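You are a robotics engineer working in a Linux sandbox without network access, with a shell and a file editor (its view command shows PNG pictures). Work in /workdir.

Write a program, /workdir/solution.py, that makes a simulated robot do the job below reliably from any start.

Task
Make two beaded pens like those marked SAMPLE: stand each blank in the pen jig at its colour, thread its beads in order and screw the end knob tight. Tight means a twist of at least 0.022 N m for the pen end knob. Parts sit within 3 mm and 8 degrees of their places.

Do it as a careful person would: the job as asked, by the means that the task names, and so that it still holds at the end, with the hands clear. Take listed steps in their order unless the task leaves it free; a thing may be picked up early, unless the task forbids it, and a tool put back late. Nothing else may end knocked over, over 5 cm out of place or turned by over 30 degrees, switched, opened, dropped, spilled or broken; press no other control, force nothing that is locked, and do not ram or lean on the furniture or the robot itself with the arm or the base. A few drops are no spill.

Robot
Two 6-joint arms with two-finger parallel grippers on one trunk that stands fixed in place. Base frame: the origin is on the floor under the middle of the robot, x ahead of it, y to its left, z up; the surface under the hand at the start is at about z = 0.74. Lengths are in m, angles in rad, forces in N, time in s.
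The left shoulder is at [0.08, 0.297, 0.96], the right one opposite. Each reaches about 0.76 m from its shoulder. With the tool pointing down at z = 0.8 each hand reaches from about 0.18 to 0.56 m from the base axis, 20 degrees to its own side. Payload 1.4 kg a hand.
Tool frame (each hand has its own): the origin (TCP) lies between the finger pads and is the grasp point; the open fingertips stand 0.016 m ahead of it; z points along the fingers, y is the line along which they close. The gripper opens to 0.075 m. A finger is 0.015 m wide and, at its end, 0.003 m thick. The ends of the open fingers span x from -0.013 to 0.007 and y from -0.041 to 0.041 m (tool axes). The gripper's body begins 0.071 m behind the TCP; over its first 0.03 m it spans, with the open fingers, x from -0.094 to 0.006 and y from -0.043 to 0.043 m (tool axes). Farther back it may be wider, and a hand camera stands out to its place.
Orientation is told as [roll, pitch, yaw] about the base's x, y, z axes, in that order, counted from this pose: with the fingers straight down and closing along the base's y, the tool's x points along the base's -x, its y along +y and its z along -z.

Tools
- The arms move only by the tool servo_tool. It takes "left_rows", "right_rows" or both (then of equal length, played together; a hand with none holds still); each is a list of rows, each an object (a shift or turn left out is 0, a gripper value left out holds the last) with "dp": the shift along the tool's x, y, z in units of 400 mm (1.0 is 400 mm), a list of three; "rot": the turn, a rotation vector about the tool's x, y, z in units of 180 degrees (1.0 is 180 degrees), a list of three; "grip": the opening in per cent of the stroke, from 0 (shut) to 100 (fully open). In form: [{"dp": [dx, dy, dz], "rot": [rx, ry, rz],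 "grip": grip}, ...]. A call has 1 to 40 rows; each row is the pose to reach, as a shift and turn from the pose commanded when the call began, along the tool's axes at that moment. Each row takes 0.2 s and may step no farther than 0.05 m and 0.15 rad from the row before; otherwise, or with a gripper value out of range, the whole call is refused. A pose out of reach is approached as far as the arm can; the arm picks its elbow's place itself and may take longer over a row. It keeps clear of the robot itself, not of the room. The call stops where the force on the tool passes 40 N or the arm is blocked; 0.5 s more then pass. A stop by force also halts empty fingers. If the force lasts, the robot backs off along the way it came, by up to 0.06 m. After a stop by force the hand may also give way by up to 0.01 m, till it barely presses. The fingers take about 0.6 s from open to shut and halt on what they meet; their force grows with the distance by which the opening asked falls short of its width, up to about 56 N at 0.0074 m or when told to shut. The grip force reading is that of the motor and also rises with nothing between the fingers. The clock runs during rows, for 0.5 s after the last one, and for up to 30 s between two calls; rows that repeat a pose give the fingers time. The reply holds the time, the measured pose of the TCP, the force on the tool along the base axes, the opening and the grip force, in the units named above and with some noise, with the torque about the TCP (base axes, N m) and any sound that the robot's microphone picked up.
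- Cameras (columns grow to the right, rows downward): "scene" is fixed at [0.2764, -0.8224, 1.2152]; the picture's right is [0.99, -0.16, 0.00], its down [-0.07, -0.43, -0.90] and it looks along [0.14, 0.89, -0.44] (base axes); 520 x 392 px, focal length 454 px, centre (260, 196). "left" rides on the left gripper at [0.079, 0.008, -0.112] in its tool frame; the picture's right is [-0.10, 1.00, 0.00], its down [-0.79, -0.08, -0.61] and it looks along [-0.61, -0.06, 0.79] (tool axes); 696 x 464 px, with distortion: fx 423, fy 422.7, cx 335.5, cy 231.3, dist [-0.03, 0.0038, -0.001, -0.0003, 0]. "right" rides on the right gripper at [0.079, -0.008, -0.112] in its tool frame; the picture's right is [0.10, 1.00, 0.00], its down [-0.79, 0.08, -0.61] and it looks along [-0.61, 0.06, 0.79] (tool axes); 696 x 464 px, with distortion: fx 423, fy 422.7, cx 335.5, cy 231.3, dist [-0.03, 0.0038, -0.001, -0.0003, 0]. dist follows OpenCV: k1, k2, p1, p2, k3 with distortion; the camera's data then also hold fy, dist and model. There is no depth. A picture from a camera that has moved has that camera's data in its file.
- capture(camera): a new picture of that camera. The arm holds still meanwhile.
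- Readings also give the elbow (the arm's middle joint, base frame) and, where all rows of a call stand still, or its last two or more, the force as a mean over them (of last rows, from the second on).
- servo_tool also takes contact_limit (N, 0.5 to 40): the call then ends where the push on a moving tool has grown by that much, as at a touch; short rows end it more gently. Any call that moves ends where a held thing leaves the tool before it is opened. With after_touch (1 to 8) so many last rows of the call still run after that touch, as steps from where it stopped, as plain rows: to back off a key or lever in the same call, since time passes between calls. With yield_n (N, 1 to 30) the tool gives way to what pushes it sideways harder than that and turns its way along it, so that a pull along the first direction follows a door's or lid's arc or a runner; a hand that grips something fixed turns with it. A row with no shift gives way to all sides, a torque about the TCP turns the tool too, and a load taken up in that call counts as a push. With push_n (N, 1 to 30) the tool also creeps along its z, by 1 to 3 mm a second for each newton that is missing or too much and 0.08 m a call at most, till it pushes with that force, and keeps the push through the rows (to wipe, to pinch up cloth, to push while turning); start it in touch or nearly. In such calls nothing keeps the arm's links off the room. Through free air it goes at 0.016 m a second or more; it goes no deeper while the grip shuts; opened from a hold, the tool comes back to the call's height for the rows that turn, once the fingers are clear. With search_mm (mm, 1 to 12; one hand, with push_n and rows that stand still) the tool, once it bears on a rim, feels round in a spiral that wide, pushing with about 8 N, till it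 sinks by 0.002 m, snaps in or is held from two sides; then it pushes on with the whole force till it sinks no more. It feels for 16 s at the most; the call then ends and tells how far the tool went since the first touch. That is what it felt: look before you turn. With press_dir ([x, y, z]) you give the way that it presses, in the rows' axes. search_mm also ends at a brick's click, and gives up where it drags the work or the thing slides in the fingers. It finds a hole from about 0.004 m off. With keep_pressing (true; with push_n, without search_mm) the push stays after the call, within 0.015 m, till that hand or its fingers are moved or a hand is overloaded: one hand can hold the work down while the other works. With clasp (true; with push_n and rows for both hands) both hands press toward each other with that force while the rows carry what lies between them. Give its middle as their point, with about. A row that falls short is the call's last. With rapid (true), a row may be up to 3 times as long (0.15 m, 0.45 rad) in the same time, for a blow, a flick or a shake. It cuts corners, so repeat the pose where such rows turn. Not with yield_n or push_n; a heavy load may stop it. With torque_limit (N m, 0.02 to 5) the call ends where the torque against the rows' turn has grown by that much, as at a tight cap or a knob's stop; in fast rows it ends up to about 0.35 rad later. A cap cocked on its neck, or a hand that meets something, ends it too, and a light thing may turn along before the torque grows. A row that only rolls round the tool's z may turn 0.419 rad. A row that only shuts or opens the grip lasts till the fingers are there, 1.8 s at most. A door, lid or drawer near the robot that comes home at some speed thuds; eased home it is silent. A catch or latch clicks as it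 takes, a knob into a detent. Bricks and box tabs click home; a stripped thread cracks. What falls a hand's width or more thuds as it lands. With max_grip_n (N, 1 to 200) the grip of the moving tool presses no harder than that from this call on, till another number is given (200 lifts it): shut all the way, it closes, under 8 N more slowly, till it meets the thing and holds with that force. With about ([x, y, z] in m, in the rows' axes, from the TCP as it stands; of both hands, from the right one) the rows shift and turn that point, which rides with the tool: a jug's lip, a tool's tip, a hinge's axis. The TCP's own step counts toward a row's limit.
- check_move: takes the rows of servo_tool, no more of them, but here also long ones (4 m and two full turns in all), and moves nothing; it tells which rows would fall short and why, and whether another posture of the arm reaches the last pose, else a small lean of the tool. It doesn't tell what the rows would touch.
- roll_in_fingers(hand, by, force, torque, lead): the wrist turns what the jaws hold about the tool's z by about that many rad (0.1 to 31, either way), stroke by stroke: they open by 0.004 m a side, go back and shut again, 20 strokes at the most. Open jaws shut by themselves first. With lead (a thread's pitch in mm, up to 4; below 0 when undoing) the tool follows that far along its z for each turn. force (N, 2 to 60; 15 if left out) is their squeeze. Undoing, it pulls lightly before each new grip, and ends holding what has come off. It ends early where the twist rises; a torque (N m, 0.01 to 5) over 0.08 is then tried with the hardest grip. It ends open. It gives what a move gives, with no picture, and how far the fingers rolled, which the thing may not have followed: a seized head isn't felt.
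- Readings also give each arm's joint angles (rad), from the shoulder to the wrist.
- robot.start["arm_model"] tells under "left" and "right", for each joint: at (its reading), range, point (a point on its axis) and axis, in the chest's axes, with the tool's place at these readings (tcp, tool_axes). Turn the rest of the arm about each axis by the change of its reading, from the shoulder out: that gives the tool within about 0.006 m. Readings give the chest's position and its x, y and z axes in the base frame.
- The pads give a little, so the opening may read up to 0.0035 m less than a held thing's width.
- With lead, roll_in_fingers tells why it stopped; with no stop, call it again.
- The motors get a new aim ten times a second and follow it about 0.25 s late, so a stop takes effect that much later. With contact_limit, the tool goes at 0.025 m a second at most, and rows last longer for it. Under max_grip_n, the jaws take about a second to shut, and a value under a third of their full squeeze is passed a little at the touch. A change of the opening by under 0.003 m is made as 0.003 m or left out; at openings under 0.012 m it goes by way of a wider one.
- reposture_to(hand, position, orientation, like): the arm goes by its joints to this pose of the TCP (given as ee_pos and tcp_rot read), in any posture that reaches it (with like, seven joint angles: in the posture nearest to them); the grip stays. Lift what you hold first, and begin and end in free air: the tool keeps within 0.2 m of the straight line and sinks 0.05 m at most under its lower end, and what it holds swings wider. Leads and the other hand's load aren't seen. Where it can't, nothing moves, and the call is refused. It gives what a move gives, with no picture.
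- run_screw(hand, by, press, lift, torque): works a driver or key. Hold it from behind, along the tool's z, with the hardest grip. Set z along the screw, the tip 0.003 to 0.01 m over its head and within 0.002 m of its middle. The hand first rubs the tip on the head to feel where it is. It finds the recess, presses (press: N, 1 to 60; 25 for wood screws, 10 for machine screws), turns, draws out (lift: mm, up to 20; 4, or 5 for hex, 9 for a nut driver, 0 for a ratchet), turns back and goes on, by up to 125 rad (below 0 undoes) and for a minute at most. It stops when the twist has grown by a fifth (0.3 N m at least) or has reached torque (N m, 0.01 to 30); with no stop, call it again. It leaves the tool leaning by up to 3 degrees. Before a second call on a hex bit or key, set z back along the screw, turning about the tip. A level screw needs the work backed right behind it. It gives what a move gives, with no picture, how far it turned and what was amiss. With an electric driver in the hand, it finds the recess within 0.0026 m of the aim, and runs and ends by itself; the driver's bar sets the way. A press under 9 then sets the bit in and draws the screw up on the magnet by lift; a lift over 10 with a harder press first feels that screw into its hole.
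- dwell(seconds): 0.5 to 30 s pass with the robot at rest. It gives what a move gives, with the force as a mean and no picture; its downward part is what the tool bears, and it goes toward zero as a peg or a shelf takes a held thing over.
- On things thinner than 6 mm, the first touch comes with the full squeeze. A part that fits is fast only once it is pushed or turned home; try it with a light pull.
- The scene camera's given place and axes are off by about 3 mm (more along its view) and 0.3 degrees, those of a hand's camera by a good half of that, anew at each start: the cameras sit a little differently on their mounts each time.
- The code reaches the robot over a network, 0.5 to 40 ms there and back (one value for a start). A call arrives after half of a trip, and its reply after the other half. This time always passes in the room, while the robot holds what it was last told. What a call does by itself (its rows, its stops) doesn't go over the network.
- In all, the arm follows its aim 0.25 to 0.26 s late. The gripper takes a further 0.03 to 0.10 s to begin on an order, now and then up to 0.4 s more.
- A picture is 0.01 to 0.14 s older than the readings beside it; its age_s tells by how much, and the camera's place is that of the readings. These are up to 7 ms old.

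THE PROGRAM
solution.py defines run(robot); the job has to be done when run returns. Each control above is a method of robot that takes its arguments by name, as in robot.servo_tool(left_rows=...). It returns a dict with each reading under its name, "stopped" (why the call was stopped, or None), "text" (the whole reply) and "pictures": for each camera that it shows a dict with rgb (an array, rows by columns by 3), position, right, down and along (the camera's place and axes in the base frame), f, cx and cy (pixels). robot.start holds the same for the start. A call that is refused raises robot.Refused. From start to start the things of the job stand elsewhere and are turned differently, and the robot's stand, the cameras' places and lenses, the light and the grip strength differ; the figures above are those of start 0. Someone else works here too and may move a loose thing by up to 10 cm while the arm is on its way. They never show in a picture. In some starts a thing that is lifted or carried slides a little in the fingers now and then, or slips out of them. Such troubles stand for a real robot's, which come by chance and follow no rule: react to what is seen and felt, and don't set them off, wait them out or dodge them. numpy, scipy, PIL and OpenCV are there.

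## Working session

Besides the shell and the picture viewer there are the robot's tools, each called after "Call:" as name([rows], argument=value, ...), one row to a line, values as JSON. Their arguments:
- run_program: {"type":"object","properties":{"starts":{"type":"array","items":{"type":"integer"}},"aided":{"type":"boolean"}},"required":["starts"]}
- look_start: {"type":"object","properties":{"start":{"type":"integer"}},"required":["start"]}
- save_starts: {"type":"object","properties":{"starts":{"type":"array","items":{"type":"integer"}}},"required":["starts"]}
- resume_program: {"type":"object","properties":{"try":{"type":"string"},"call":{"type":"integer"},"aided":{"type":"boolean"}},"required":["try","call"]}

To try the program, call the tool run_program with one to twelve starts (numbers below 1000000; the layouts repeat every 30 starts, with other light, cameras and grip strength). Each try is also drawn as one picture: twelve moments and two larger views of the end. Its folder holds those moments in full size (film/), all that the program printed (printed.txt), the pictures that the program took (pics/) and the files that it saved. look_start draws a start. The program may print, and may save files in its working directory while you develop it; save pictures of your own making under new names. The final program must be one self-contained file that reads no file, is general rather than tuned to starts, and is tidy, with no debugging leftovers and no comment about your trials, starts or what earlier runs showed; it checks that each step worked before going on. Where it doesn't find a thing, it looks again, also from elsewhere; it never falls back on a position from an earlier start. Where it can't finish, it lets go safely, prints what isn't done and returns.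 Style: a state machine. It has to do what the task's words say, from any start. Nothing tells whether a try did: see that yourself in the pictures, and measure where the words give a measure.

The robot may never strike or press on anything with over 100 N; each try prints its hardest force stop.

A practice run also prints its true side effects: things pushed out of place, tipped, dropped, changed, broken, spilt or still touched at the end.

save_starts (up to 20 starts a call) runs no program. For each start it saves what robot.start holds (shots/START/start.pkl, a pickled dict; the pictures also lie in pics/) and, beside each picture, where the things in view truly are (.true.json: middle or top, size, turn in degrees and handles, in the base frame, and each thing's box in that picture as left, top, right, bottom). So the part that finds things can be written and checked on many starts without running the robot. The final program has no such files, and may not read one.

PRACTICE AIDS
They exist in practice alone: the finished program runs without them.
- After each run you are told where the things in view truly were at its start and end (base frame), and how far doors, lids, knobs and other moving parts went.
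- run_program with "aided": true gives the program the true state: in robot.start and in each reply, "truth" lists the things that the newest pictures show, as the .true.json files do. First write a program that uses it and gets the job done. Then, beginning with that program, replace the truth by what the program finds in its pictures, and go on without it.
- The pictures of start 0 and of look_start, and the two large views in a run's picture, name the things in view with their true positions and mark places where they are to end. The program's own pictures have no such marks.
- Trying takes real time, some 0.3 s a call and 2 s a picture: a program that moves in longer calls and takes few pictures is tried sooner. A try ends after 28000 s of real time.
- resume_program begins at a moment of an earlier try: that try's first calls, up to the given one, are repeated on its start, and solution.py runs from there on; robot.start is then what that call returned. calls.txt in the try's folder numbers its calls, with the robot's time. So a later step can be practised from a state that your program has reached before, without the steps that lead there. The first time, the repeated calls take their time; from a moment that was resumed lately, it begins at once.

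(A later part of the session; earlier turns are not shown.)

```bash
cd /workdir; cat src/30_rig.py
```

```text
# ---------------------------------------------------------------- pictures and motion

class View:
    """A picture, the pose of its camera and where the hands were."""

    def __init__(self, picture, name, hands):
        self.name = name
        self.rgb = np.asarray(picture['rgb'])
        self.focal = np.array([picture['f'], picture.get('fy', picture['f'])])
        self.centre = np.array([picture['cx'], picture['cy']])
        self.dist = np.array(picture.get('dist', np.zeros(5)), float)
        axes = Rotation.from_matrix(np.array([picture[k] for k in ('right', 'down', 'along')]).T).as_matrix()
        self.camera = Pose(np.array(picture['position'], float), axes)
        self.arms = {h.name: (h.read.copy(), h.lag, h.gap) for h in hands}
        self.tools = {}
        self.place(hands)

    def place(self, hands):
        """Work out the true poses of the tools and of the camera from the calibration."""
        for hand in hands:
            q, lag, gap = self.arms[hand.name]
            self.tools[hand.name] = (hand.pose_at(q, lag), gap)
            if hand.name == self.name:
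                self.camera = self.tools[hand.name][0] @ hand.mount
                self.gain = hand.gain

    def shift(self, shift):
        tool, gap = self.tools[self.name]
        self.camera, self.tools[self.name] = self.camera.shifted(shift), (tool.shifted(shift), gap)

    def balanced(self):
        """The picture with the colour cast taken out, so that the table is a grey of 100."""
        return np.minimum(self.rgb * self.gain.astype(np.float32), np.float32(255 * self.gain.min()))

    def project(self, points):
        local = self.camera.local(points)
        xy = np.clip(local[..., :2] / np.maximum(local[..., 2:], 5 * MM), -2, 2)
        x, y = xy[..., 0], xy[..., 1]
        k1, k2, p1, p2, _ = self.dist
        r2 = x * x + y * y
        radial = 1 + k1 * r2 + k2 * r2 * r2
        bent = np.stack([x * radial + 2 * p1 * x * y + p2 * (r2 + 2 * x * x),
                         y * radial + p1 * (r2 + 2 * y * y) + 2 * p2 * x * y], -1)
        return bent * self.focal + self.centre

    def sight(self, pixels):
        """Unit directions of pixels in the camera's axes."""
        pixels = np.asarray(pixels, float)
        xy = cv2.undistortPoints(((pixels - self.centre) / self.focal).reshape(-1, 1, 2), np.eye(3), self.dist)
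        xy = xy.reshape(pixels.shape)
        return unit(np.concatenate([xy, np.ones_like(xy[..., :1])], -1))

    def rays(self, pixels):
        return self.sight(pixels) @ self.camera.R.T

    def at_height(self, pixels, z):
        rays = self.rays(pixels)
        return self.camera.p + rays * ((z - self.camera.p[2]) / np.minimum(rays[..., 2:], -1e-3))

    def scale(self, point):
        """Pixels per metre at a point."""
        return self.focal[0] / max(self.camera.local(point)[2], 0.01)

    def inside(self, pixels, border=0):
        size = np.array(self.rgb.shape[1::-1])
        return ((pixels >= border) & (pixels <= size - 1 - border)).all(-1)

    def mask(self, solids, grow=0):
        """The pixels that these convex solids, each given by its corners, cover."""
        mask = np.zeros(self.rgb.shape[:2], np.uint8)
        for corners in solids:
            if (self.camera.local(corners)[:, 2] > 0.01).all():
                hull = cv2.convexHull(self.project(corners).astype(np.float32))
                cv2.fillConvexPoly(mask, np.int32(np.round(hull * 16)), 1, shift=4)
        if grow:
            mask = cv2.dilate(mask, cv2.getStructuringElement(cv2.MORPH_ELLIPSE, (2 * grow + 1,) * 2))
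        return mask > 0

    def cover(self, grow=0, but=()):
        """The pixels that the grippers hide, but for some fingers, each given as its hand's name and its side."""
        solids = []
        for name, (tool, gap) in self.tools.items():
            own = [finger_corners(gap, sign, i, i + 2) for sign in (-1, 1) if (name, sign) not in but
                   for i in range(len(FINGER_SECTIONS) - 1)]
            own.append(np.array(list(itertools.product((-0.094, 0.009), (-0.05, 0.05), (-0.06, -0.09)))))
            if name != self.name:
                own.append(np.array(list(itertools.product((-0.075, -0.013), (-0.03, 0.03), (-0.09, -0.24)))))
            solids += [tool.apply(corners) for corners in own]
        return self.mask(solids, grow)

    def table_colour(self):
        """The usual colour of the table in this picture; None where it shows too little of it."""
        pixels = np.moveaxis(np.mgrid[4:self.rgb.shape[1]:8, 4:self.rgb.shape[0]:8], 0, -1).reshape(-1, 2)
        x, y, _ = self.at_height(pixels, TABLE).T
        pixels = pixels[(x > 0.24) & (x < 0.74) & (abs(y) < 0.55) & ~self.cover(6)[pixels[:, 1], pixels[:, 0]]]
        return np.median(self.rgb[pixels[:, 1], pixels[:, 0]], 0) + 0.5 if len(pixels) > 100 else None


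class Rig:
    """Sends joint paths to the robot as tool rows and keeps track of its readings."""

    def __init__(self, robot):
        self.robot = robot
        chest = np.array([0.0, 0.0, round(robot.start['chest position'][2], 2)])
        self.hands = [Hand('left', chest), Hand('right', chest)]
        self.left, self.right = self.hands
        self.thuds = 0      # things heard to fall
        self.note(robot.start)
        for hand in self.hands:
            hand.told = hand.read.copy()

    def other(self, hand):
        return self.right if hand is self.left else self.left

    def note(self, reply):
        self.reply = reply
        self.thuds += 'thud' in reply.get('text', '')
        for hand in self.hands:
            R = Rotation.from_euler('xyz', reply[f'{hand.name}_tcp_rot']).as_matrix() @ FINGERS_DOWN
            pose = Pose(np.array(reply[f'{hand.name}_ee_pos'], float), R)
            q = np.array(reply[f'{hand.name}_joint angles'], float)[[0, 1, 3, 4, 5, 6]]
            tool, points, axes = hand.chain(q)
            jacobian = np.vstack([np.cross(axes, tool.p - points).T / 0.15, axes.T / 0.7, np.eye(6)])
            q += np.linalg.lstsq(jacobian, np.r_[(pose.p - tool.p) / 0.15, rot_log(R @ tool.R.T) / 0.7, np.zeros(6)],
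                                 rcond=None)[0]
            if hand.read is not None:
                hand.lag = float(np.clip(hand.lag + (q[0] - hand.read[0]) / JOINT_PLAY[0], -1, 1))
            hand.read = q
            hand.gap = reply[f'{hand.name}_finger_gap']

    def look(self, name):
        return View(self.robot.capture(camera=name)['pictures'][name], name, self.hands)

    @staticmethod
    def rows(hand, path, gap=None):
        origin = hand.chain(hand.told)[0].inverse()
        steps = [origin @ hand.chain(q)[0] for q in path]
        grip = {} if gap is None else {'grip': float(np.clip(100 * gap / FULL_GAP, 0, 100))}
        rows, last = [], np.zeros(3)
        for step in steps:
            turn = rot_log(step.R) / math.pi
            last = turn - 2 * unit(turn) if norm(turn - last) > 1.5 else turn       # no jump at half a turn
            rows.append({'dp': (step.p / 0.4).tolist(), 'rot': last.tolist(), **grip})
        return {f'{hand.name}_rows': rows}

    @staticmethod
    def short_rows(hand, reply):
        """The rows, counted from 1, of which a reply says that a hand falls short."""
        found = re.search(hand.name + r' hand (?:would fall short|out of reach)[^:]*: row ([\d, ]+)', reply['text'])
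        return [int(row) for row in re.findall(r'\d+', found[1])] if found else []

    def playable(self, hand, path):
        """How many of these waypoints the robot's own guard lets a hand reach."""
        return min(self.short_rows(hand, self.robot.check_move(**self.rows(hand, path))), default=len(path) + 1) - 1

    def allows(self, hand, path):
        path = path[::-math.ceil(len(path) / 40)][::-1]
        return self.playable(hand, path) == len(path)

    def send(self, paths, gaps=None, **options):
        """Play joint paths of equal length, one row a waypoint. Returns why the robot stopped, if it did."""
        for first in range(0, max(map(len, paths.values())), 40):
            pieces = {hand: path[first:first + 40] for hand, path in paths.items()}
            rows = collections.ChainMap(*(self.rows(hand, piece, (gaps or {}).get(hand)) for hand, piece in pieces.items()))
            self.note(self.robot.servo_tool(**rows, **options))
            short = [hand for hand in pieces if self.short_rows(hand, self.reply)]
            why = self.reply['stopped'] or short and 'it fell short'
            for hand, piece in pieces.items():
                hand.adrift |= bool(why)
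                if hand in short or why and 'measured' in why:
                    hand.told = hand.read.copy()
                else:
                    hand.told = self.progress(hand, [hand.told] + piece) if why else piece[-1].copy()
            if why:
                return why
        return None

    def anchor(self, hand):
        """Command the pose at which a hand in free air is meant to be, so that later rows count from a known pose."""
        if hand.adrift:
            pose = hand.chain(hand.told)[0]
            angles = Rotation.from_matrix(pose.R @ FINGERS_DOWN).as_euler('xyz')
            with contextlib.suppress(self.robot.Refused):
                self.note(self.robot.reposture_to(hand=hand.name, position=pose.p.tolist(), orientation=angles.tolist(),
                                                  like=list(self.reply[f'{hand.name}_joint angles'])))
                hand.adrift = False

    @staticmethod
    def progress(hand, path):
        """The point of a joint path at which a stopped hand stands."""
        fine = np.concatenate([np.linspace(a, b, 25) for a, b in zip(path, path[1:])])
        here = hand.chain(hand.read)[0].p
        return min(fine, key=lambda q: norm(hand.chain(q)[0].p - here) + 0.01 * norm(q - hand.read))

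    @staticmethod
    def sweep(hand, start, end, step=0.035):
        """Waypoints on the straight joint path, each within a row's reach of the one before."""
        count = 1
        while True:
            path = list(np.linspace(start, end, count + 1))
            tools = [hand.chain(q)[0] for q in path]
            excess = max(max(norm(b.p - a.p) / step, norm(rot_log(a.R.T @ b.R)) / 0.135)
                         for a, b in zip(tools, tools[1:]))
            if excess <= 1:
                return path[1:]
            count = max(count + 1, int(count * excess))

    def move_together(self, targets, gaps=None):
        paths = {hand: self.sweep(hand, hand.told, q) for hand, q in targets.items()}
        length = max(map(len, paths.values()))
        return self.send({hand: list(np.linspace(hand.told, q, length + 1)[1:]) for hand, q in targets.items()}, gaps)

    def route(self, hand, goal, space, gap, berth, detours):
        """Corners of a joint path to goal that keeps clear of the solids and a berth from the other arm; None if there is none.

        With detours, so many random poses near both ends are tried as well, and the way may be narrower."""
        other = self.other(hand)
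        theirs = other.spheres(other.told, other.gap, loaded=True)

        def room(q):
            spheres = hand.spheres(q, gap, loaded=True)
            return min(space.clearance(spheres), separation(spheres, theirs) - berth)

        ends = [(hand.pose_at(q), room(q)) for q in (hand.told, goal)]
        margin = 0.012 if detours else 0.02

        def free(a, b):
            for q in self.sweep(hand, a, b, 0.008):
                tcp = hand.pose_at(q).p
                if room(q) < min(margin, *(left - MM + 10 * margin * norm(tcp - end.p) for end, left in ends)):
                    return False
            return True

        corners = [hand.told, goal, hand.rest, hand.solve(Pose(np.array([0.4, 0.25 * hand.side, 1.05]), attitude(0, 0.8)))]
        poses = [end.shifted(rise * UP - back * unit(level(end.p - hand.base)))
                 for (end, _), rise, back in itertools.product(ends, (0, 0.05, 0.12, 0.23), (0, 0.06, 0.14)) if rise + back]
        poses += [Pose(end.p + 0.06 * noise[:3] + 0.03 * UP, end.R @ rot_exp(0.15 * noise[3:]))
                  for end, _ in ends for noise in np.random.default_rng(0).normal(size=(detours, 6))]
        corners += [q for q in map(hand.joints_for, poses) if q is not None and room(q) > 0.008]
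        places = np.array([np.r_[hand.pose_at(q).p, 0.1 * q] for q in corners])
        cost = cdist(places, places) + 0.05
        checked = set()
        while True:
            before = shortest_path(cost, indices=0, return_predecessors=True)[1]
            if before[1] < 0:
                return None
            way = [1]
            while way[0]:
                way.insert(0, before[way[0]])
            legs = [leg for leg in zip(way, way[1:]) if leg not in checked]
            blocked = next((leg for leg in legs if not free(corners[leg[0]], corners[leg[1]]) or checked.add(leg)), None)
            if blocked is None:
                return [corners[k] for k in way[1:]]
            cost[blocked] = cost[blocked[::-1]] = np.inf

    def travel(self, hand, goal, space, gap=None, detours=60):
        """Take a hand to goal on a free way that the robot's guard allows. False if there is none."""
        for count, berth in itertools.product(sorted({0, detours}), (0.008, 0.04)):
            corners = self.route(hand, goal, space, max(hand.gap, gap or 0), berth, count) or []
            path = [q for start, end in zip([hand.told] + corners, corners) for q in self.sweep(hand, start, end) + [end]]
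            if path and self.allows(hand, path):
                stopped = self.send({hand: path}, {hand: gap})
                if stopped:
                    raise Setback(f'the {hand.name} hand was stopped: {stopped}')
                return True
        return False

    def line(self, hand, start, end, step):
        """Joint waypoints that take the tool straight from one pose to another."""
        count = max(1, math.ceil(max(norm(end.p - start.p) / step, norm(rot_log(start.R.T @ end.R)) / 0.1)))
        return [hand.reach(start.toward(end, t)) for t in np.linspace(0, 1, count + 1)[1:]]

    def glide(self, hand, *poses, step=0.01, **options):
        path = []
        for start, end in zip((hand.aim,) + poses, poses):
            path += self.line(hand, start, end, step)
        return self.send({hand: path}, **options)

    def settle(self, hand, goal, tolerance, hop=0.016, tries=8):
        """Come down on goal again and again, aiming off by what friction took, till the tool stands there.

        Returns the goal, raised if the tool bears on something before it gets there."""
        target, bias, highs = hand.reach(goal), np.zeros(6), []
        borne = 0.0         # the part of the last miss that is too large for friction
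        for attempt in range(tries):
            above = hand.reach(goal.shifted((hop + 1.5 * borne) * UP))
            path = self.sweep(hand, hand.told, above + bias) + list(np.linspace(above, target, 3) + bias)
            if self.send({hand: path}):
                raise Setback(f'the {hand.name} hand was stopped')
            miss = hand.pose.apply(GRIP) - goal.apply(GRIP)
            if norm(miss * [1, 1, 0.35]) < tolerance * (1 + 0.15 * attempt):
                break
            highs = highs[-2:] + [miss[2]]
            if attempt >= 2 and min(highs) > 0.0015 and np.ptp(highs) < min(0.4 * min(highs), 0.0012):
                return self.settle(hand, goal.shifted((miss[2] + 0.5 * MM) * UP), tolerance, hop, tries - 1)
            borne = max(miss[2] - 0.004, 0.0)
            bias -= (0.8 if attempt < 2 else 0.5) * (hand.read - hand.reach(goal.shifted(borne * UP)))
        return goal

    def relax(self, hand):
        """Command a hand to where it stands, so that it does not spring on when its fingers move."""
        self.send({hand: [hand.read.copy()]})

    def grip(self, hand, gap, **options):
        self.send({hand: [hand.told]}, {hand: gap}, **options)

    def viewpoints(self, hand, target, space, merit, ranges, slopes, other_at=()):
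        """Joint angles from which the hand's camera sees target, the best by merit(sight line, range) first, if it has any.

        They leave room for the other hand at all the poses other_at, and look past it at the first of these."""
        other = self.other(hand)
        theirs = [other.spheres(q, other.gap) for q in map(other.reach, other_at)] or [other.spheres(other.told, other.gap)]
        apart = space.distances(np.r_[target, 0.004][None])[0] > 0
        options = []
        for bearing, slope, reach in itertools.product(np.arange(0, 360, 12) * DEG, slopes, ranges):
            sight = attitude(bearing, math.pi / 2 - slope)
            worth = merit(sight[:, 2], reach)
            if worth is None:
                continue
            for dip, lean in itertools.product((0.15, -0.08, -0.3), (0, -0.45, 0.45)):
                R = sight @ rot_z(lean) @ rot_y(dip - math.asin(hand.mount.R[0, 2]))
                pose = Pose(target - reach * sight[:, 2] - R @ hand.mount.p, R)
                q = hand.solve(pose)
                if q is not None and hand.freedom(q) > 0.12:
                    cost = 0.1 * (abs(lean) + abs(dip)) + 0.03 * norm(q - hand.told) + 120 * hand.strain(q)
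                    options.append((worth - cost, pose, sight[:, 2], reach))
        options.sort(key=lambda option: -option[0])
        for first in range(0, len(options), 150):
            posts = []
            for worth, pose, sight, reach in options[first:first + 150]:
                q = hand.joints_for(pose)
                beam = np.array([(*(target - d * sight), 0.004 + 0.03 * d) for d in np.arange(0.01, reach, 0.006)])
                if q is not None and (space.distances(beam)[:, apart] > 0).all() and separation(beam[4:], theirs[0]) > 0:
                    spheres = hand.spheres(q, FULL_GAP)
                    berth = min(separation(spheres, each) for each in theirs)
                    if berth > 0.025 and space.clearance(spheres) > 0.015:
                        posts.append((worth + 15 * min(berth, 0.055), q))
            yield from (q for _, q in sorted(posts, key=lambda post: -post[0]))
```

```bash
cd /workdir; cat src/20_arm.py; cat dev/knob1.py dev/exp_knob.py dev/go.sh dev/trace_dev.py
```

```text
# ---------------------------------------------------------------- arm model

JOINT_LOW = np.array([-2.583, -1.536, 0.26, -1.536, 0.035, -2.059])
JOINT_HIGH = np.array([3.019, 2.059, 3.054, 1.536, 3.107, 2.059])
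UPPER_ARM = 0.264
FOREARM = np.array([-0.06, 0.0, 0.245])
WRIST_LINK = 0.074
WRIST_TO_TCP = np.array([0.044, 0.0, 0.1663])
JOINT_SAG = np.array([0.0, 0.04, 0.04, 0.45, 0.55, 0.0]) * DEG      # per N m of gravity load
JOINT_PLAY = np.array([0.11, 0.0, 0.0, 0.09, 0.09, 0.0]) * DEG
CAMERA_TURN = {'left': [-0.49604, -0.54753, 1.60175], 'right': [-0.53352, -0.48400, 1.41570]}
FULL_GAP = 0.075
FINGER_TIP = 0.0153
GRIP = np.array([0.001, 0.0, 0.0095])       # where a held part sits between the pads
# Sections through a finger in tool axes: z, x of the back edge, x of the front edge, thickness.
FINGER_SECTIONS = np.array([[FINGER_TIP, -0.0058, 0.006, 0.0028], [-0.011, -0.0262, 0.006, 0.0073],
                            [-0.035, -0.050, 0.007, 0.022], [-0.052, -0.094, 0.007, 0.035],
                            [-0.062, -0.094, 0.007, 0.035]])


def finger_corners(gap, sign, first=0, last=None):
    return np.array([[x, sign * (gap / 2 + y), z] for z, back, front, thick in FINGER_SECTIONS[first:last]
                     for x in (back, front) for y in (0, thick)])


def finger_spheres():
    """Spheres (x, y from the pad, z, radius) that fill one finger."""
    spheres = []
    for z in (0.0141, 0.0115, 0.0085, 0.005, 0.001, -0.0035, -0.009, -0.015, -0.022, -0.031, -0.042, -0.054):
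        back, front, thick = (np.interp(-z, -FINGER_SECTIONS[:, 0], FINGER_SECTIONS[:, i]) for i in (1, 2, 3))
        radius = min(thick / 2, 0.009)
        count = math.ceil((front - back - 2 * radius) / (1.8 * radius)) + 1
        for x in np.linspace(back + radius, front - radius, count):
            spheres += [(x, y, z, radius) for y in {radius, thick - radius}]
    return np.array(spheres)


FINGER_SPHERES = finger_spheres()
BODY_SPHERES = np.array([(x, y, -0.075, 0.016) for x in (-0.08, -0.055, -0.03, -0.005) for y in (-0.035, 0, 0.035)]
                        + [(-0.044, 0, z, 0.032) for z in (-0.11, -0.14, -0.17)]
                        + [(x, 0, -0.12, 0.01) for x in (0.0, 0.02, 0.04, 0.06)])


class Hand:
    """One arm: its kinematics, its calibration and what it was last told and last read."""

    def __init__(self, name, chest):
        self.name = name
        self.side = 1 if name == 'left' else -1
        self.base = np.array([0.06, 0.3 * self.side, 0.0]) + chest
        self.tool_at_zero = np.array([[1.0, 0, 0], [0, 0, -self.side], [0, self.side, 0]])
        self.mount = Pose(np.array([0.079, 0.0078 * self.side, -0.1124]), rot_exp(CAMERA_TURN[name]))
        self.offsets = np.zeros(6)      # true minus read zero of each joint
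        self.shift = np.zeros(3)        # true minus read place of the whole arm
        self.gain = np.ones(3)          # takes the colour cast out of its camera's pictures
        self.lag = 0.0          # the side of its play on which the first joint rests
        self.told = None        # commanded joint angles
        self.adrift = False     # a stop has left the commanded angles in doubt
        self.read = None        # joint angles that the motors report
        self.gap = FULL_GAP
        self.rest = self.solve(Pose(np.array([0.29, 0.33 * self.side, 1.0]), attitude(0, 0.3)))
        self.load = np.zeros((0, 4))    # spheres, in tool axes, around what the fingers hold

    def chain(self, q):
        """The tool pose, and a point on and the direction of each joint's axis."""
        plane = rot_z(-self.side * q[0])
        link = plane @ rot_y(q[1] + q[2] + q[3])
        shoulder = self.base + 0.02 * plane[:, 0]
        elbow = shoulder + plane @ rot_y(q[1])[:, 2] * UPPER_ARM
        knuckle = elbow + plane @ rot_y(q[1] + q[2]) @ FOREARM
        wrist = knuckle + link[:, 2] * WRIST_LINK
        flange = link @ rot_x(-self.side * q[4])
        R = flange @ rot_y(q[5]) @ self.tool_at_zero
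        points = np.array([self.base, shoulder, elbow, knuckle, wrist, wrist])
        axes = np.array([-self.side * UP, *[plane[:, 1]] * 3, -self.side * link[:, 0], flange[:, 1]])
        return Pose(wrist + R @ WRIST_TO_TCP, R), points, axes

    def solve(self, pose):
        """Joint angles of the ideal arm for a tool pose; None out of reach."""
        wrist = pose.p - pose.R @ WRIST_TO_TCP - self.base
        azimuth = heading(wrist)
        R = rot_z(-azimuth) @ pose.R
        yaw = math.acos(min(1.0, max(-1.0, -self.side * R[1, 2])))
        pitch = (math.atan2(R[0, 2], R[2, 2]) + 1) % (2 * math.pi) - 1
        out = math.hypot(wrist[0], wrist[1]) - 0.02 - WRIST_LINK * math.sin(pitch)
        high = wrist[2] - WRIST_LINK * math.cos(pitch)
        forearm = math.hypot(FOREARM[0], FOREARM[2])
        cosine = (out ** 2 + high ** 2 - UPPER_ARM ** 2 - forearm ** 2) / (2 * UPPER_ARM * forearm)
        if abs(cosine) > 1:
            return None
        bend = math.acos(cosine)
        shoulder = math.atan2(out, high) - math.atan2(forearm * math.sin(bend), UPPER_ARM + forearm * cosine)
        elbow = bend - math.atan2(FOREARM[0], FOREARM[2])
        rest = (rot_y(pitch) @ rot_x(-self.side * yaw)).T @ R @ self.tool_at_zero.T
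        return np.array([-self.side * azimuth, shoulder, elbow, pitch - shoulder - elbow, yaw,
                         math.atan2(rest[0, 2], rest[0, 0])])

    def error(self, q):
        """True minus read joint angles: the zero offsets and the give under gravity."""
        tool, points, axes = self.chain(q)
        masses = np.array([1.3, 1.0, 0.45, 1.1])
        centres = np.array([points[1:3].mean(0), points[2:4].mean(0), points[3:5].mean(0),
                            points[4] + 0.058 * tool.R[:, 2]])
        load = np.zeros(6)
        for j in range(1, 5):
            lever = masses[j - 1:] @ (centres[j - 1:] - points[j])
            load[j] = 9.81 * (axes[j, 1] * lever[0] - axes[j, 0] * lever[1])
        return self.offsets + JOINT_SAG * load + JOINT_PLAY * np.tanh(load / 0.05)

    def true_joints(self, q, lag=0.0):
        true = q + self.error(q)
        true[0] -= lag * JOINT_PLAY[0]
        return true

    def pose_at(self, q, lag=0.0):
        return self.chain(self.true_joints(q, lag))[0].shifted(self.shift)

    @property
    def pose(self):
        return self.pose_at(self.read, self.lag)

    @property
    def aim(self):
        return self.pose_at(self.told)

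    def joints_for(self, pose, margin=0.03):
        """The joint angles to command so that the tool truly gets there; None out of reach."""
        q = self.solve(pose.shifted(-self.shift))
        if q is None:
            return None
        q = q - self.error(q)
        return q if self.freedom(q) > margin else None

    def reach(self, pose):
        """Like joints_for, but at the end of a joint's range the tool may lean a little about its grip."""
        q = self.joints_for(pose, 0.015)
        if q is not None:
            return q

        def miss(q):
            tool = self.pose_at(q)
            return np.r_[(tool.apply(GRIP) - pose.apply(GRIP)) / (0.3 * MM), rot_log(tool.R.T @ pose.R) / (8 * DEG)]

        bounds = JOINT_LOW + 0.015, JOINT_HIGH - 0.015
        guess = self.solve(pose)
        fit = least_squares(miss, np.clip(self.told if guess is None else guess, *bounds), bounds=bounds, max_nfev=60)
        if norm(fit.fun) > 1:
            raise Setback(f'out of reach for the {self.name} hand')
        return fit.x

    @staticmethod
    def freedom(q):
        return min((q - JOINT_LOW).min(), (JOINT_HIGH - q).min())

    @staticmethod
    def strain(q):
        """How far the tool may be from where it is thought to be because the elbow is stretched."""
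        return max(0.0, 55 - q[2] / DEG) * 0.6 * MM

    def tool_spheres(self, gap):
        fingers = [(FINGER_SPHERES + [0, gap / 2, 0, 0]) * [1, sign, 1, 1] for sign in (-1, 1)]
        camera = np.r_[self.mount.apply([0, 0, -0.012]), 0.018]
        return np.vstack([*fingers, BODY_SPHERES, camera])

    def spheres(self, q, gap, loaded=False):
        """Spheres (x, y, z, radius) around fingers, gripper, camera and arm at commanded angles q."""
        tool, points, axes = self.chain(self.true_joints(q))
        local = np.vstack([self.tool_spheres(gap), self.load[:loaded * len(self.load)]])
        motor = self.side * axes[4]
        links = [(*(points[4] + d * motor), 0.037) for d in (0.045, 0.078)]
        for a, b, count, radius in ((4, 3, 3, 0.04), (3, 2, 8, 0.045), (2, 1, 6, 0.05)):
            links += [(*point, radius) for point in np.linspace(points[a], points[b], count)[1:]]
        return np.vstack([np.c_[tool.apply(local[:, :3]), local[:, 3]], links]) + np.r_[self.shift, 0]


@dataclass
class Solid:
    """An upright box, grown sideways by a radius; with no length and width it is a cylinder."""
    x: float
    y: float
    low: float
    high: float
    radius: float = 0.0
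    length: float = 0.0
    width: float = 0.0
    yaw: float = 0.0

    @classmethod
    def around(cls, points):
        (x, y), (length, width), degrees = cv2.minAreaRect(np.float32(points[:, :2]))
        return cls(x, y, points[:, 2].min(), points[:, 2].max(), 0.0, length, width, degrees * DEG)

    @property
    def frame(self):
        return Pose(np.array([self.x, self.y, (self.low + self.high) / 2]), rot_z(self.yaw))

    @property
    def halves(self):
        return np.array([self.length / 2 + self.radius, self.width / 2 + self.radius, (self.high - self.low) / 2])

    @property
    def corners(self):
        return self.frame.apply(np.array(list(itertools.product((-1, 1), repeat=3))) * self.halves)

    def may_hide(self, point, eye):
        """False where the point and the eye lie outside the same face."""
        a, b = self.frame.local([point, eye])
        return not ((np.minimum(abs(a), abs(b)) > self.halves) & (a * b > 0)).any()


class Space:
    """The table and the solids on it."""

    def __init__(self, solids=()):
        rows = [(s.x, s.y, s.low, s.high, s.radius, s.length / 2, s.width / 2, s.yaw) for s in solids]
        self.solids = np.array(rows).reshape(-1, 8)

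    def distances(self, spheres):
        """How far each sphere is from each solid."""
        x, y, low, high, radius, length, width, yaw = self.solids.T
        dx, dy, z = spheres[:, :1] - x, spheres[:, 1:2] - y, spheres[:, 2:3]
        along, across = abs(dx * np.cos(yaw) + dy * np.sin(yaw)) - length, abs(dy * np.cos(yaw) - dx * np.sin(yaw)) - width
        side = np.hypot(np.maximum(along, 0), np.maximum(across, 0)) + np.minimum(np.maximum(along, across), 0) - radius
        over = np.maximum(z - high, low - z)
        return np.hypot(np.maximum(side, 0), np.maximum(over, 0)) + np.minimum(np.maximum(side, over), 0) - spheres[:, 3:]

    def clearance(self, spheres, table=True):
        floor = (spheres[:, 2] - spheres[:, 3]).min() - TABLE if table else 1.0
        return min(floor, self.distances(spheres).min(initial=1.0))


def separation(a, b):
    """The smallest gap between two sets of spheres."""
    return (cdist(a[:, :3], b[:, :3]) - a[:, 3:] - b[:, 3]).min()

import sys;sys.path.insert(0,'/workdir/dev')
import exp_knob
from exp_knob import *
def make(nx=0,ny=0,ck='045_start45/ck/663_start_knob.pkl',lean=(0,0)):
  def f(self):
    rig, hand = self.rig, self.hand
    tip = self.scene.on_axis(self.name, TIP)
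    posts=self.bring(tip, self.descent, tip, ROD_SLOPES)
    tip = self.line_up(tip, posts, 0.0055, 0)
    if nx or ny or any(lean):
        rig.settle(hand,self.hover(tip+[nx*MM,ny*MM,0],.0055).turned(rot_x(lean[0]*DEG)@rot_y(lean[1]*DEG),tip),.0004)
    for _ in range(4):
        a=state(self);e=(self.foot-tip)*1e3
        rig.glide(hand,self.sunk(tip, 0.0055),step=.002);b=state(self)
        say('est',e,a[1][0],*a[1][-2:],'>',*b[1][-2:],diff(a,b),'zig%.1f'%b[2])
        if b[0][-1]['centre'][2]<.917: break
        nx2,ny2=[x*(.8-.2*_) for x in (nx,ny)];rig.glide(hand,hand.aim.shifted(.015*UP),step=.004)
        tip = self.line_up(tip, posts, 0.0055, 0);rig.settle(hand,self.hover(tip+[nx2*MM,ny2*MM,0],.0055),.0004)
    turn(self,-56);c=state(self);say('turn',c[1][0],*c[1][-2:],diff(b,c),'zig%.1f'%c[2])
  return lambda robot: exp_knob.main(robot,'/workdir/runs/'+ck,f)
import sys;sys.path.insert(0,'/workdir/dev')
from trace_dev import *
import trace_dev,zig
def state(job):
    rb=job.rig.robot;job.rig.look(job.hand.name);T=rb.truth
    pen=[t for t in T if t['name']==job.name+' pen blank']
    if not pen: return None
    c=np.array(pen[0]['centre']);s=[t for t in T if 'board' not in t['name'] and norm(np.array(t['centre'])[:2]-c[:2])<.014]
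    s.sort(key=lambda t:t['centre'][2]);o=np.array([497,round(job.scene.holes[job.name][1]*1e3),0])
    return s,[('(%d,%d,%d|%d)'%(*np.round(np.array(t['centre'])*1e3-o),t['tilt'])) for t in s],(zig.zig(T,job.name) or [0])[0]
def diff(a,b):
    if not(a and b) or len(a[0])!=len(b[0]): return '?'
    return ' '.join('%d'%((y['yaw']-x['yaw']+180)%360-180) for x,y in zip(a[0],b[0]))
def say(*a): print(*a,file=OUT)
def main(robot,ck,f):
    global OUT
    OUT=sys.stdout
    def g(self):
        try: f(self)
        except Setback as e: say('SETBACK',e)
        return State.DONE
    Job.start_knob=g
    trace_dev.main(robot,resume=ck)
def turn(self,a):
    hand=self.hand;centre=(hand.pose @ self.held.pose).p
    n=max(1,round(abs(a)/7));self.rig.send({hand:[hand.reach(hand.aim.turned(rot_z(a*DEG*(i+1)/n),centre)) for i in range(n)]})
def free(self,back):
    rig,hand=self.rig,self.hand
    for _ in range(3):
        rig.glide(hand,hand.aim.shifted((hand.pose.p-hand.aim.p)*[0,0,1]))
        rig.grip(hand,.022);turn(self,-45);rig.grip(hand,0,max_grip_n=SQUEEZE);rig.glide(hand,hand.aim.shifted(-.002*UP));turn(self,45+back);back=0
        rig.glide(hand,hand.aim.shifted(.014*UP),step=.004);b=state(self)
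        if b[0][0]['centre'][2]<.830 and b[0][-1]['centre'][2]>.92: return
        rig.glide(hand,hand.aim.shifted(-.014*UP),step=.004)
    raise Setback('stuck')
#!/bin/bash
# go.sh [checkpoint|-] [until-expression]
cd /workdir; sh dev/build.sh
R=None; [ -n "$1" ] && [ "$1" != "-" ] && R="'$(ls /workdir/runs/$1)'"
cat > solution.py <<EOT
import sys;sys.path.insert(0,'/workdir/dev')
import trace_dev
def run(robot):
    trace_dev.main(robot,resume=$R,until=lambda j:${2:-False},quick=${3:-False})
EOT
python -c "import solution"
"""dev only: logging, recording and checkpoints around pens.py"""
import weakref,sys,pickle,io,os,time,traceback,functools,importlib.util,shutil
sys.path.insert(0,'/workdir/dev')
import pens as P
from pens import *
np.set_printoptions(precision=1,suppress=True,linewidth=220)
SING={'k:'+k.name:k for k in BEADS+[KNOB,HOLDER,BOARD]+list(BLANKS.values())+list(RINGS.values())};SING['ball']=BALL
BYID={id(v):k for k,v in SING.items()}
RGB={}
class Pk(pickle.Pickler):
    def persistent_id(s,o):
        if id(o) in BYID: return BYID[id(o)]
        if id(o) in RGB: return ('rgb',RGB[id(o)][0])
        if isinstance(o,Proxy): return 'robot'
@functools.lru_cache(400)
def rgb_of(path): return np.ascontiguousarray(cv2.imread(path)[...,::-1])
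class Un(pickle.Unpickler):
    robot=None
    def persistent_load(s,k):
        if k=='robot': return s.robot
        if isinstance(k,tuple):
            a=rgb_of(k[1]);RGB[id(a)]=(k[1],a);return a
        return SING[k]
def dumps(o): b=io.BytesIO();Pk(b).dump(o);return b.getvalue()
def loads(b,robot=None): u=Un(io.BytesIO(b));u.robot=robot;return u.load()
def events(d):
    f=open(d+'/events.pkl','rb')
    while True:
        try: yield pickle.load(f)
        except EOFError: return
class Proxy:
    def __init__(s,r): s.r=r;s.calls=0;s.start=r.start;s.Refused=r.Refused;s.truth=[];s.time=0
    def __getattr__(s,n):
        def f(**k):
            s.calls+=1;r=getattr(s.r,n)(**k);s.time=r.get('time',s.time)
            if n=='capture': s.truth=r.get('truth') or []
            if r.get('stopped'): print('   STOP',s.calls,r['stopped'][:110])
            for l in r.get('text','').split('\n'):
                if 'sound' in l or 'heard' in l: print('   SOUND',s.calls,l)
                elif l.strip() and not l.startswith(('left_','right_','time','chest')) and n!='capture' and 'allow a turn' not in l and 'every row' not in l and 'stops so far' not in l and 'commanded pose is now' not in l: print('   TEXT',s.calls,l[:400])
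            s.keys=list(r)
            return r
        return f
def near(views,kind,p):
    key='knob' if kind is KNOB else kind.name.split()[0]+' pen' if 'blank' in kind.name else kind.name
    c=[t for v in views for t in getattr(v,'truth',[]) if key in t['name']]
    if not c: return '-'
    t=min(c[::-1],key=lambda t:norm(np.array(t['centre'])-p));c=np.array(t['centre'])-.033*UP*('blank' in kind.name)
    return f"e{(p-c)*1e3} T{t['tilt']}"
def tilt(R): return angle_between(R[:,2],UP)/DEG
def main(robot,resume=None,until=None,start=None,quick=False):
    rb=Proxy(robot);os.makedirs('v',exist_ok=True);os.makedirs('ck',exist_ok=True);ev=open('events.pkl','wb');shutil.copy('/workdir/dev/pens.py','pens_used.py')
    out=sys.stdout;sys.stdout=open('log.txt','w',buffering=1)
    look=Rig.look
    def mylook(self,name):
        v=look(self,name);v.truth=rb.truth;v.call=rb.calls;p=os.path.abspath(f'v/{rb.calls}.jpg')
        cv2.imwrite(p,v.rgb[...,::-1],[cv2.IMWRITE_JPEG_QUALITY,97,cv2.IMWRITE_JPEG_SAMPLING_FACTOR,cv2.IMWRITE_JPEG_SAMPLING_FACTOR_444]);RGB[id(v.rgb)]=(p,None);weakref.finalize(v.rgb,RGB.pop,id(v.rgb),None);return v
    Rig.look=mylook
    mv=open('moves.txt','w');send=Rig.send
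    def mysend(s,paths,gaps=None,**o):
        cut=quick and 'torque_limit' in o
        if cut: paths={h:p[:max(1,int(len(p)*.6))] for h,p in paths.items()}
        r=send(s,paths,gaps,**o) or cut and 'torque' or None
        for h in paths: print(rb.calls,h.name[0],len(paths[h]),'t%.1f'%rb.time,'grip',h.pose.apply(GRIP)*1e3,'lag',(h.pose.apply(GRIP)-h.aim.apply(GRIP))*1e3,'dq',np.round((h.read-h.told)/DEG,2).tolist(),'gap%.1f'%(h.gap*1e3),'F',s.reply[h.name+'_contact_force'],o or '',file=mv,flush=True)
        return r
    Rig.send=mysend
    def rec(owner,name,show):
        f=getattr(owner,name)
        def g(*a,**k):
            b=dumps((a,k));r=None
            try: r=f(*a,**k);return r
            finally:
                pickle.dump((rb.calls,job.state.value,name,b,dumps(r)),ev);ev.flush()
                try: t=show(r,*a,**k) if r is not None else 'None'
                except Exception as e: t=repr(e)
                if t: print(f'   {rb.calls} {name}',t)
        setattr(owner,name,g)
    rec(P,'register',lambda r,v,h,o:f'{r}')
    rec(P,'follow_held',lambda r,p,h,vs,*a:f'n{len(vs)} q{r.quality:.2f} seen{r.seen:.2f} loc{p.pose.p*1e3} tilt{tilt(r.pose.R):.1f} {near(vs,p.kind,r.pose.p)}')
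    rec(P,'follow_loose',lambda r,p,vs,*a:f'd{(r.p-p.pose.p)*1e3} {near(vs,p.kind,r.p)}')
    rec(P,'find_marks',lambda r,m,p,vs,*a,**k:f'{m[0].name} q{r.quality:.2f} seen{r.seen:.2f} d{(r.pose.p-p)*1e3} at{r.pose.p*1e3}'+(f' foot{(job.foot-r.pose.p)*1e3}' if job.held else ''))
    rec(P,'find_tip',lambda r,m,p,vs,*a:f'q{r[1]:.2f} d{(r[0]-p)*1e3} at{r[0]*1e3} foot{(job.foot-r[0])*1e3}')
    rec(Scene,'shows_part',lambda r,s,n,i,vs:f'{n} {i} {r}')
    rec(Scene,'read_sample',lambda r,s,n,vs:' '.join(k.name for k in r))
    rec(Scene,'find_loose',None)
    loc=Scene.locate
    rec(Scene,'locate_blank',lambda r,s,g,vs:f'q{r.quality:.2f} {near(vs,r.kind,r.pose.p)}')
    def myloc(s,k,p,vs):
        if len(vs)>5: return loc(s,k,p,vs)
        b=dumps(((s,k,p,vs),{}));r=loc(s,k,p,vs);pickle.dump((rb.calls,job.state.value,'locate',b,dumps(r)),ev)
        print(f'   {rb.calls} locate',k.name,r and f'q{r.quality:.2f} at{r.pose.p*1e3} tilt{tilt(r.pose.R):.0f} {near(vs,k,r.pose.p)}');return r
    Scene.locate=myloc
    gr=Planner.grasps
    def mygr(s,p,n,direct_only=False):
      for g in gr(s,p,n,direct_only):
        if not direct_only:
            def yp(R): return f'{heading(ahead(R))/DEG:.0f}/{math.atan2(R[:,2]@ahead(R),-R[2,2])/DEG:.0f}'
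            print('   grasp',g and f'{g.hand.name} {yp(g.pose.R)} g{(g.gap-g.width)*1e3:.0f} z{g.pose.apply(GRIP)[2]*1e3:.0f}>'+('RELAY' if g.delivery is None else yp(g.delivery)))
        yield g
    Planner.grasps=mygr
    st=Rig.settle
    def myst(s,h,g,*a,**k):
        c=rb.calls;r=st(s,h,g,*a,**k);print(f'   {rb.calls} settle n{rb.calls-c} miss{(h.pose.p-g.p)*1e3}'+' RAISED'*(r is not g));return r
    Rig.settle=myst
    gp=Rig.grip
    def mygp(s,h,gap,**k):
        gp(s,h,gap,**k)
        if gap==0 and (job.state.value!='tighten' or k.get('max_grip_n')==22): print(f'   {rb.calls} grip {h.gap*1e3:.1f} F{s.reply[h.name+"_grip_force"]} z{h.pose.apply(GRIP)[2]*1e3:.1f}')
    Rig.grip=mygp
    if resume:
        job,rb.calls=loads(open(resume,'rb').read(),rb);job.rig.note(robot.start)
    if resume:
        for k,v in dict(searched=False,errands=[],retried=False,misses=0,seated=None).items(): job.__dict__.setdefault(k,v)
        for h in job.rig.hands: h.__dict__.setdefault('adrift',False)
    else: job=Job(rb)
    if start: start(job)
    t0=time.time();log=[]
    while job.state is not State.DONE:
        open(f'ck/{rb.calls}_{job.state.value}.pkl','wb').write(dumps((job,rb.calls)))
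        if until and until(job): break
        if job.state is not State.CHOOSE: print(f'== {rb.calls} {job.state.value} {job.step} t{rb.time:.0f} real{time.time()-t0:.0f}',flush=True)
        s=job.state;n=sum(job.setbacks.values());c=rb.calls
        try: job.advance()
        except Exception: traceback.print_exc(file=sys.stdout);break
        if sum(job.setbacks.values())>n: log.append(f'{c}:{s.value}{job.step}')
    job.report()
    sys.stdout=out
    print(*[l[:150] for l in open('log.txt').read().split('\n') if l and l[0] not in ' =' and not l.startswith(('The ','Not done'))][:8],sep='\n')
    print('SUM calls',rb.calls,'t',int(rb.time),'real',int(time.time()-t0),'pens',{k:len(v) for k,v in job.scene.pens.items()},'tight',job.tight,'setbacks',log)
```

```bash
cd /workdir; cat dev/koff.py; rm -f tmp/a.png; python dev/ov.py 6 follow_held,find_tip 055_start72:828 055_start77:765 052_start84:693 052_start80:791 052_start71:939; ls -la tmp/a.png
```

```text
import sys,glob;sys.path.insert(0,'/workdir/dev')
from zig import *
def true_offset(truth,y):
    pen=[t for t in truth if 'pen blank' in t['name'] and 'holder' not in t['name'] and abs(t['centre'][1]-y)<.02 and t['centre'][0]<.56]
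    if not pen: return None
    c=np.array(pen[0]['centre']);near=[t for t in truth if norm(np.array(t['centre'])[:2]-c[:2])<.014]
    kn=[t for t in near if 'knob' in t['name']];bs=[t for t in near if 'bead' in t['name']]
    if not kn or len(bs)<4: return None
    P=np.array([c,c,c]+[t['centre'] for t in bs]);A=np.c_[np.ones(len(P)),P[:,2]-.91]
    tip=np.linalg.lstsq(A,P[:,:2],rcond=None)[0][0]
    return np.array(kn[0]['centre'])-np.r_[tip,.91+.00775],kn[0]['tilt'],pen[0]['tilt']
rows=[]
for run in sorted(sum([glob.glob(f'/workdir/runs/{a}*') for a in sys.argv[1:]],[])):
    if not os.path.exists(run+'/events.pkl'): continue
    est={int(m[1]):np.array(m[2].split(),float) for m in (re.match(r'\s+(\d+) find_tip .* foot\[(.*?)\]',l) for l in open(run+'/log.txt')) if m}
    for call,state,name,b,r in events(run):
        if state=='start_knob' and name=='find_tip' and est[call][2]<8:
            a,k=U2(io.BytesIO(b)).load();vs=a[2];T={(t['name'],tuple(t['centre'])):t for v in vs for t in v.truth}
            o=true_offset(list(T.values()),a[1][1])
            if o is None: continue
            e=o[0]*1e3-est[call];d=[unit(level(a[1]-v.camera.p)) for v in vs];s=[np.cross(x,UP) for x in d]
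            rows.append((*e,e@s[0],e@d[0],e@s[1],angle_between(*d)/DEG,o[1],o[2]))
            if norm(e[:2])>1.7: print(os.path.basename(run),call,'err',e,'est',est[call],'own side %.1f ahead %.1f watcher side %.1f angle %.0f'%rows[-1][3:7])
R=np.array(rows);np.set_printoptions(precision=2);print(len(R),'mean',R.mean(0),'\nsd',R.std(0),np.percentile(norm(R[:,:2]),[50,75,90,97]))
-rw-r--r-- 1 agent agent 2113161 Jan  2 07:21 tmp/a.png
```

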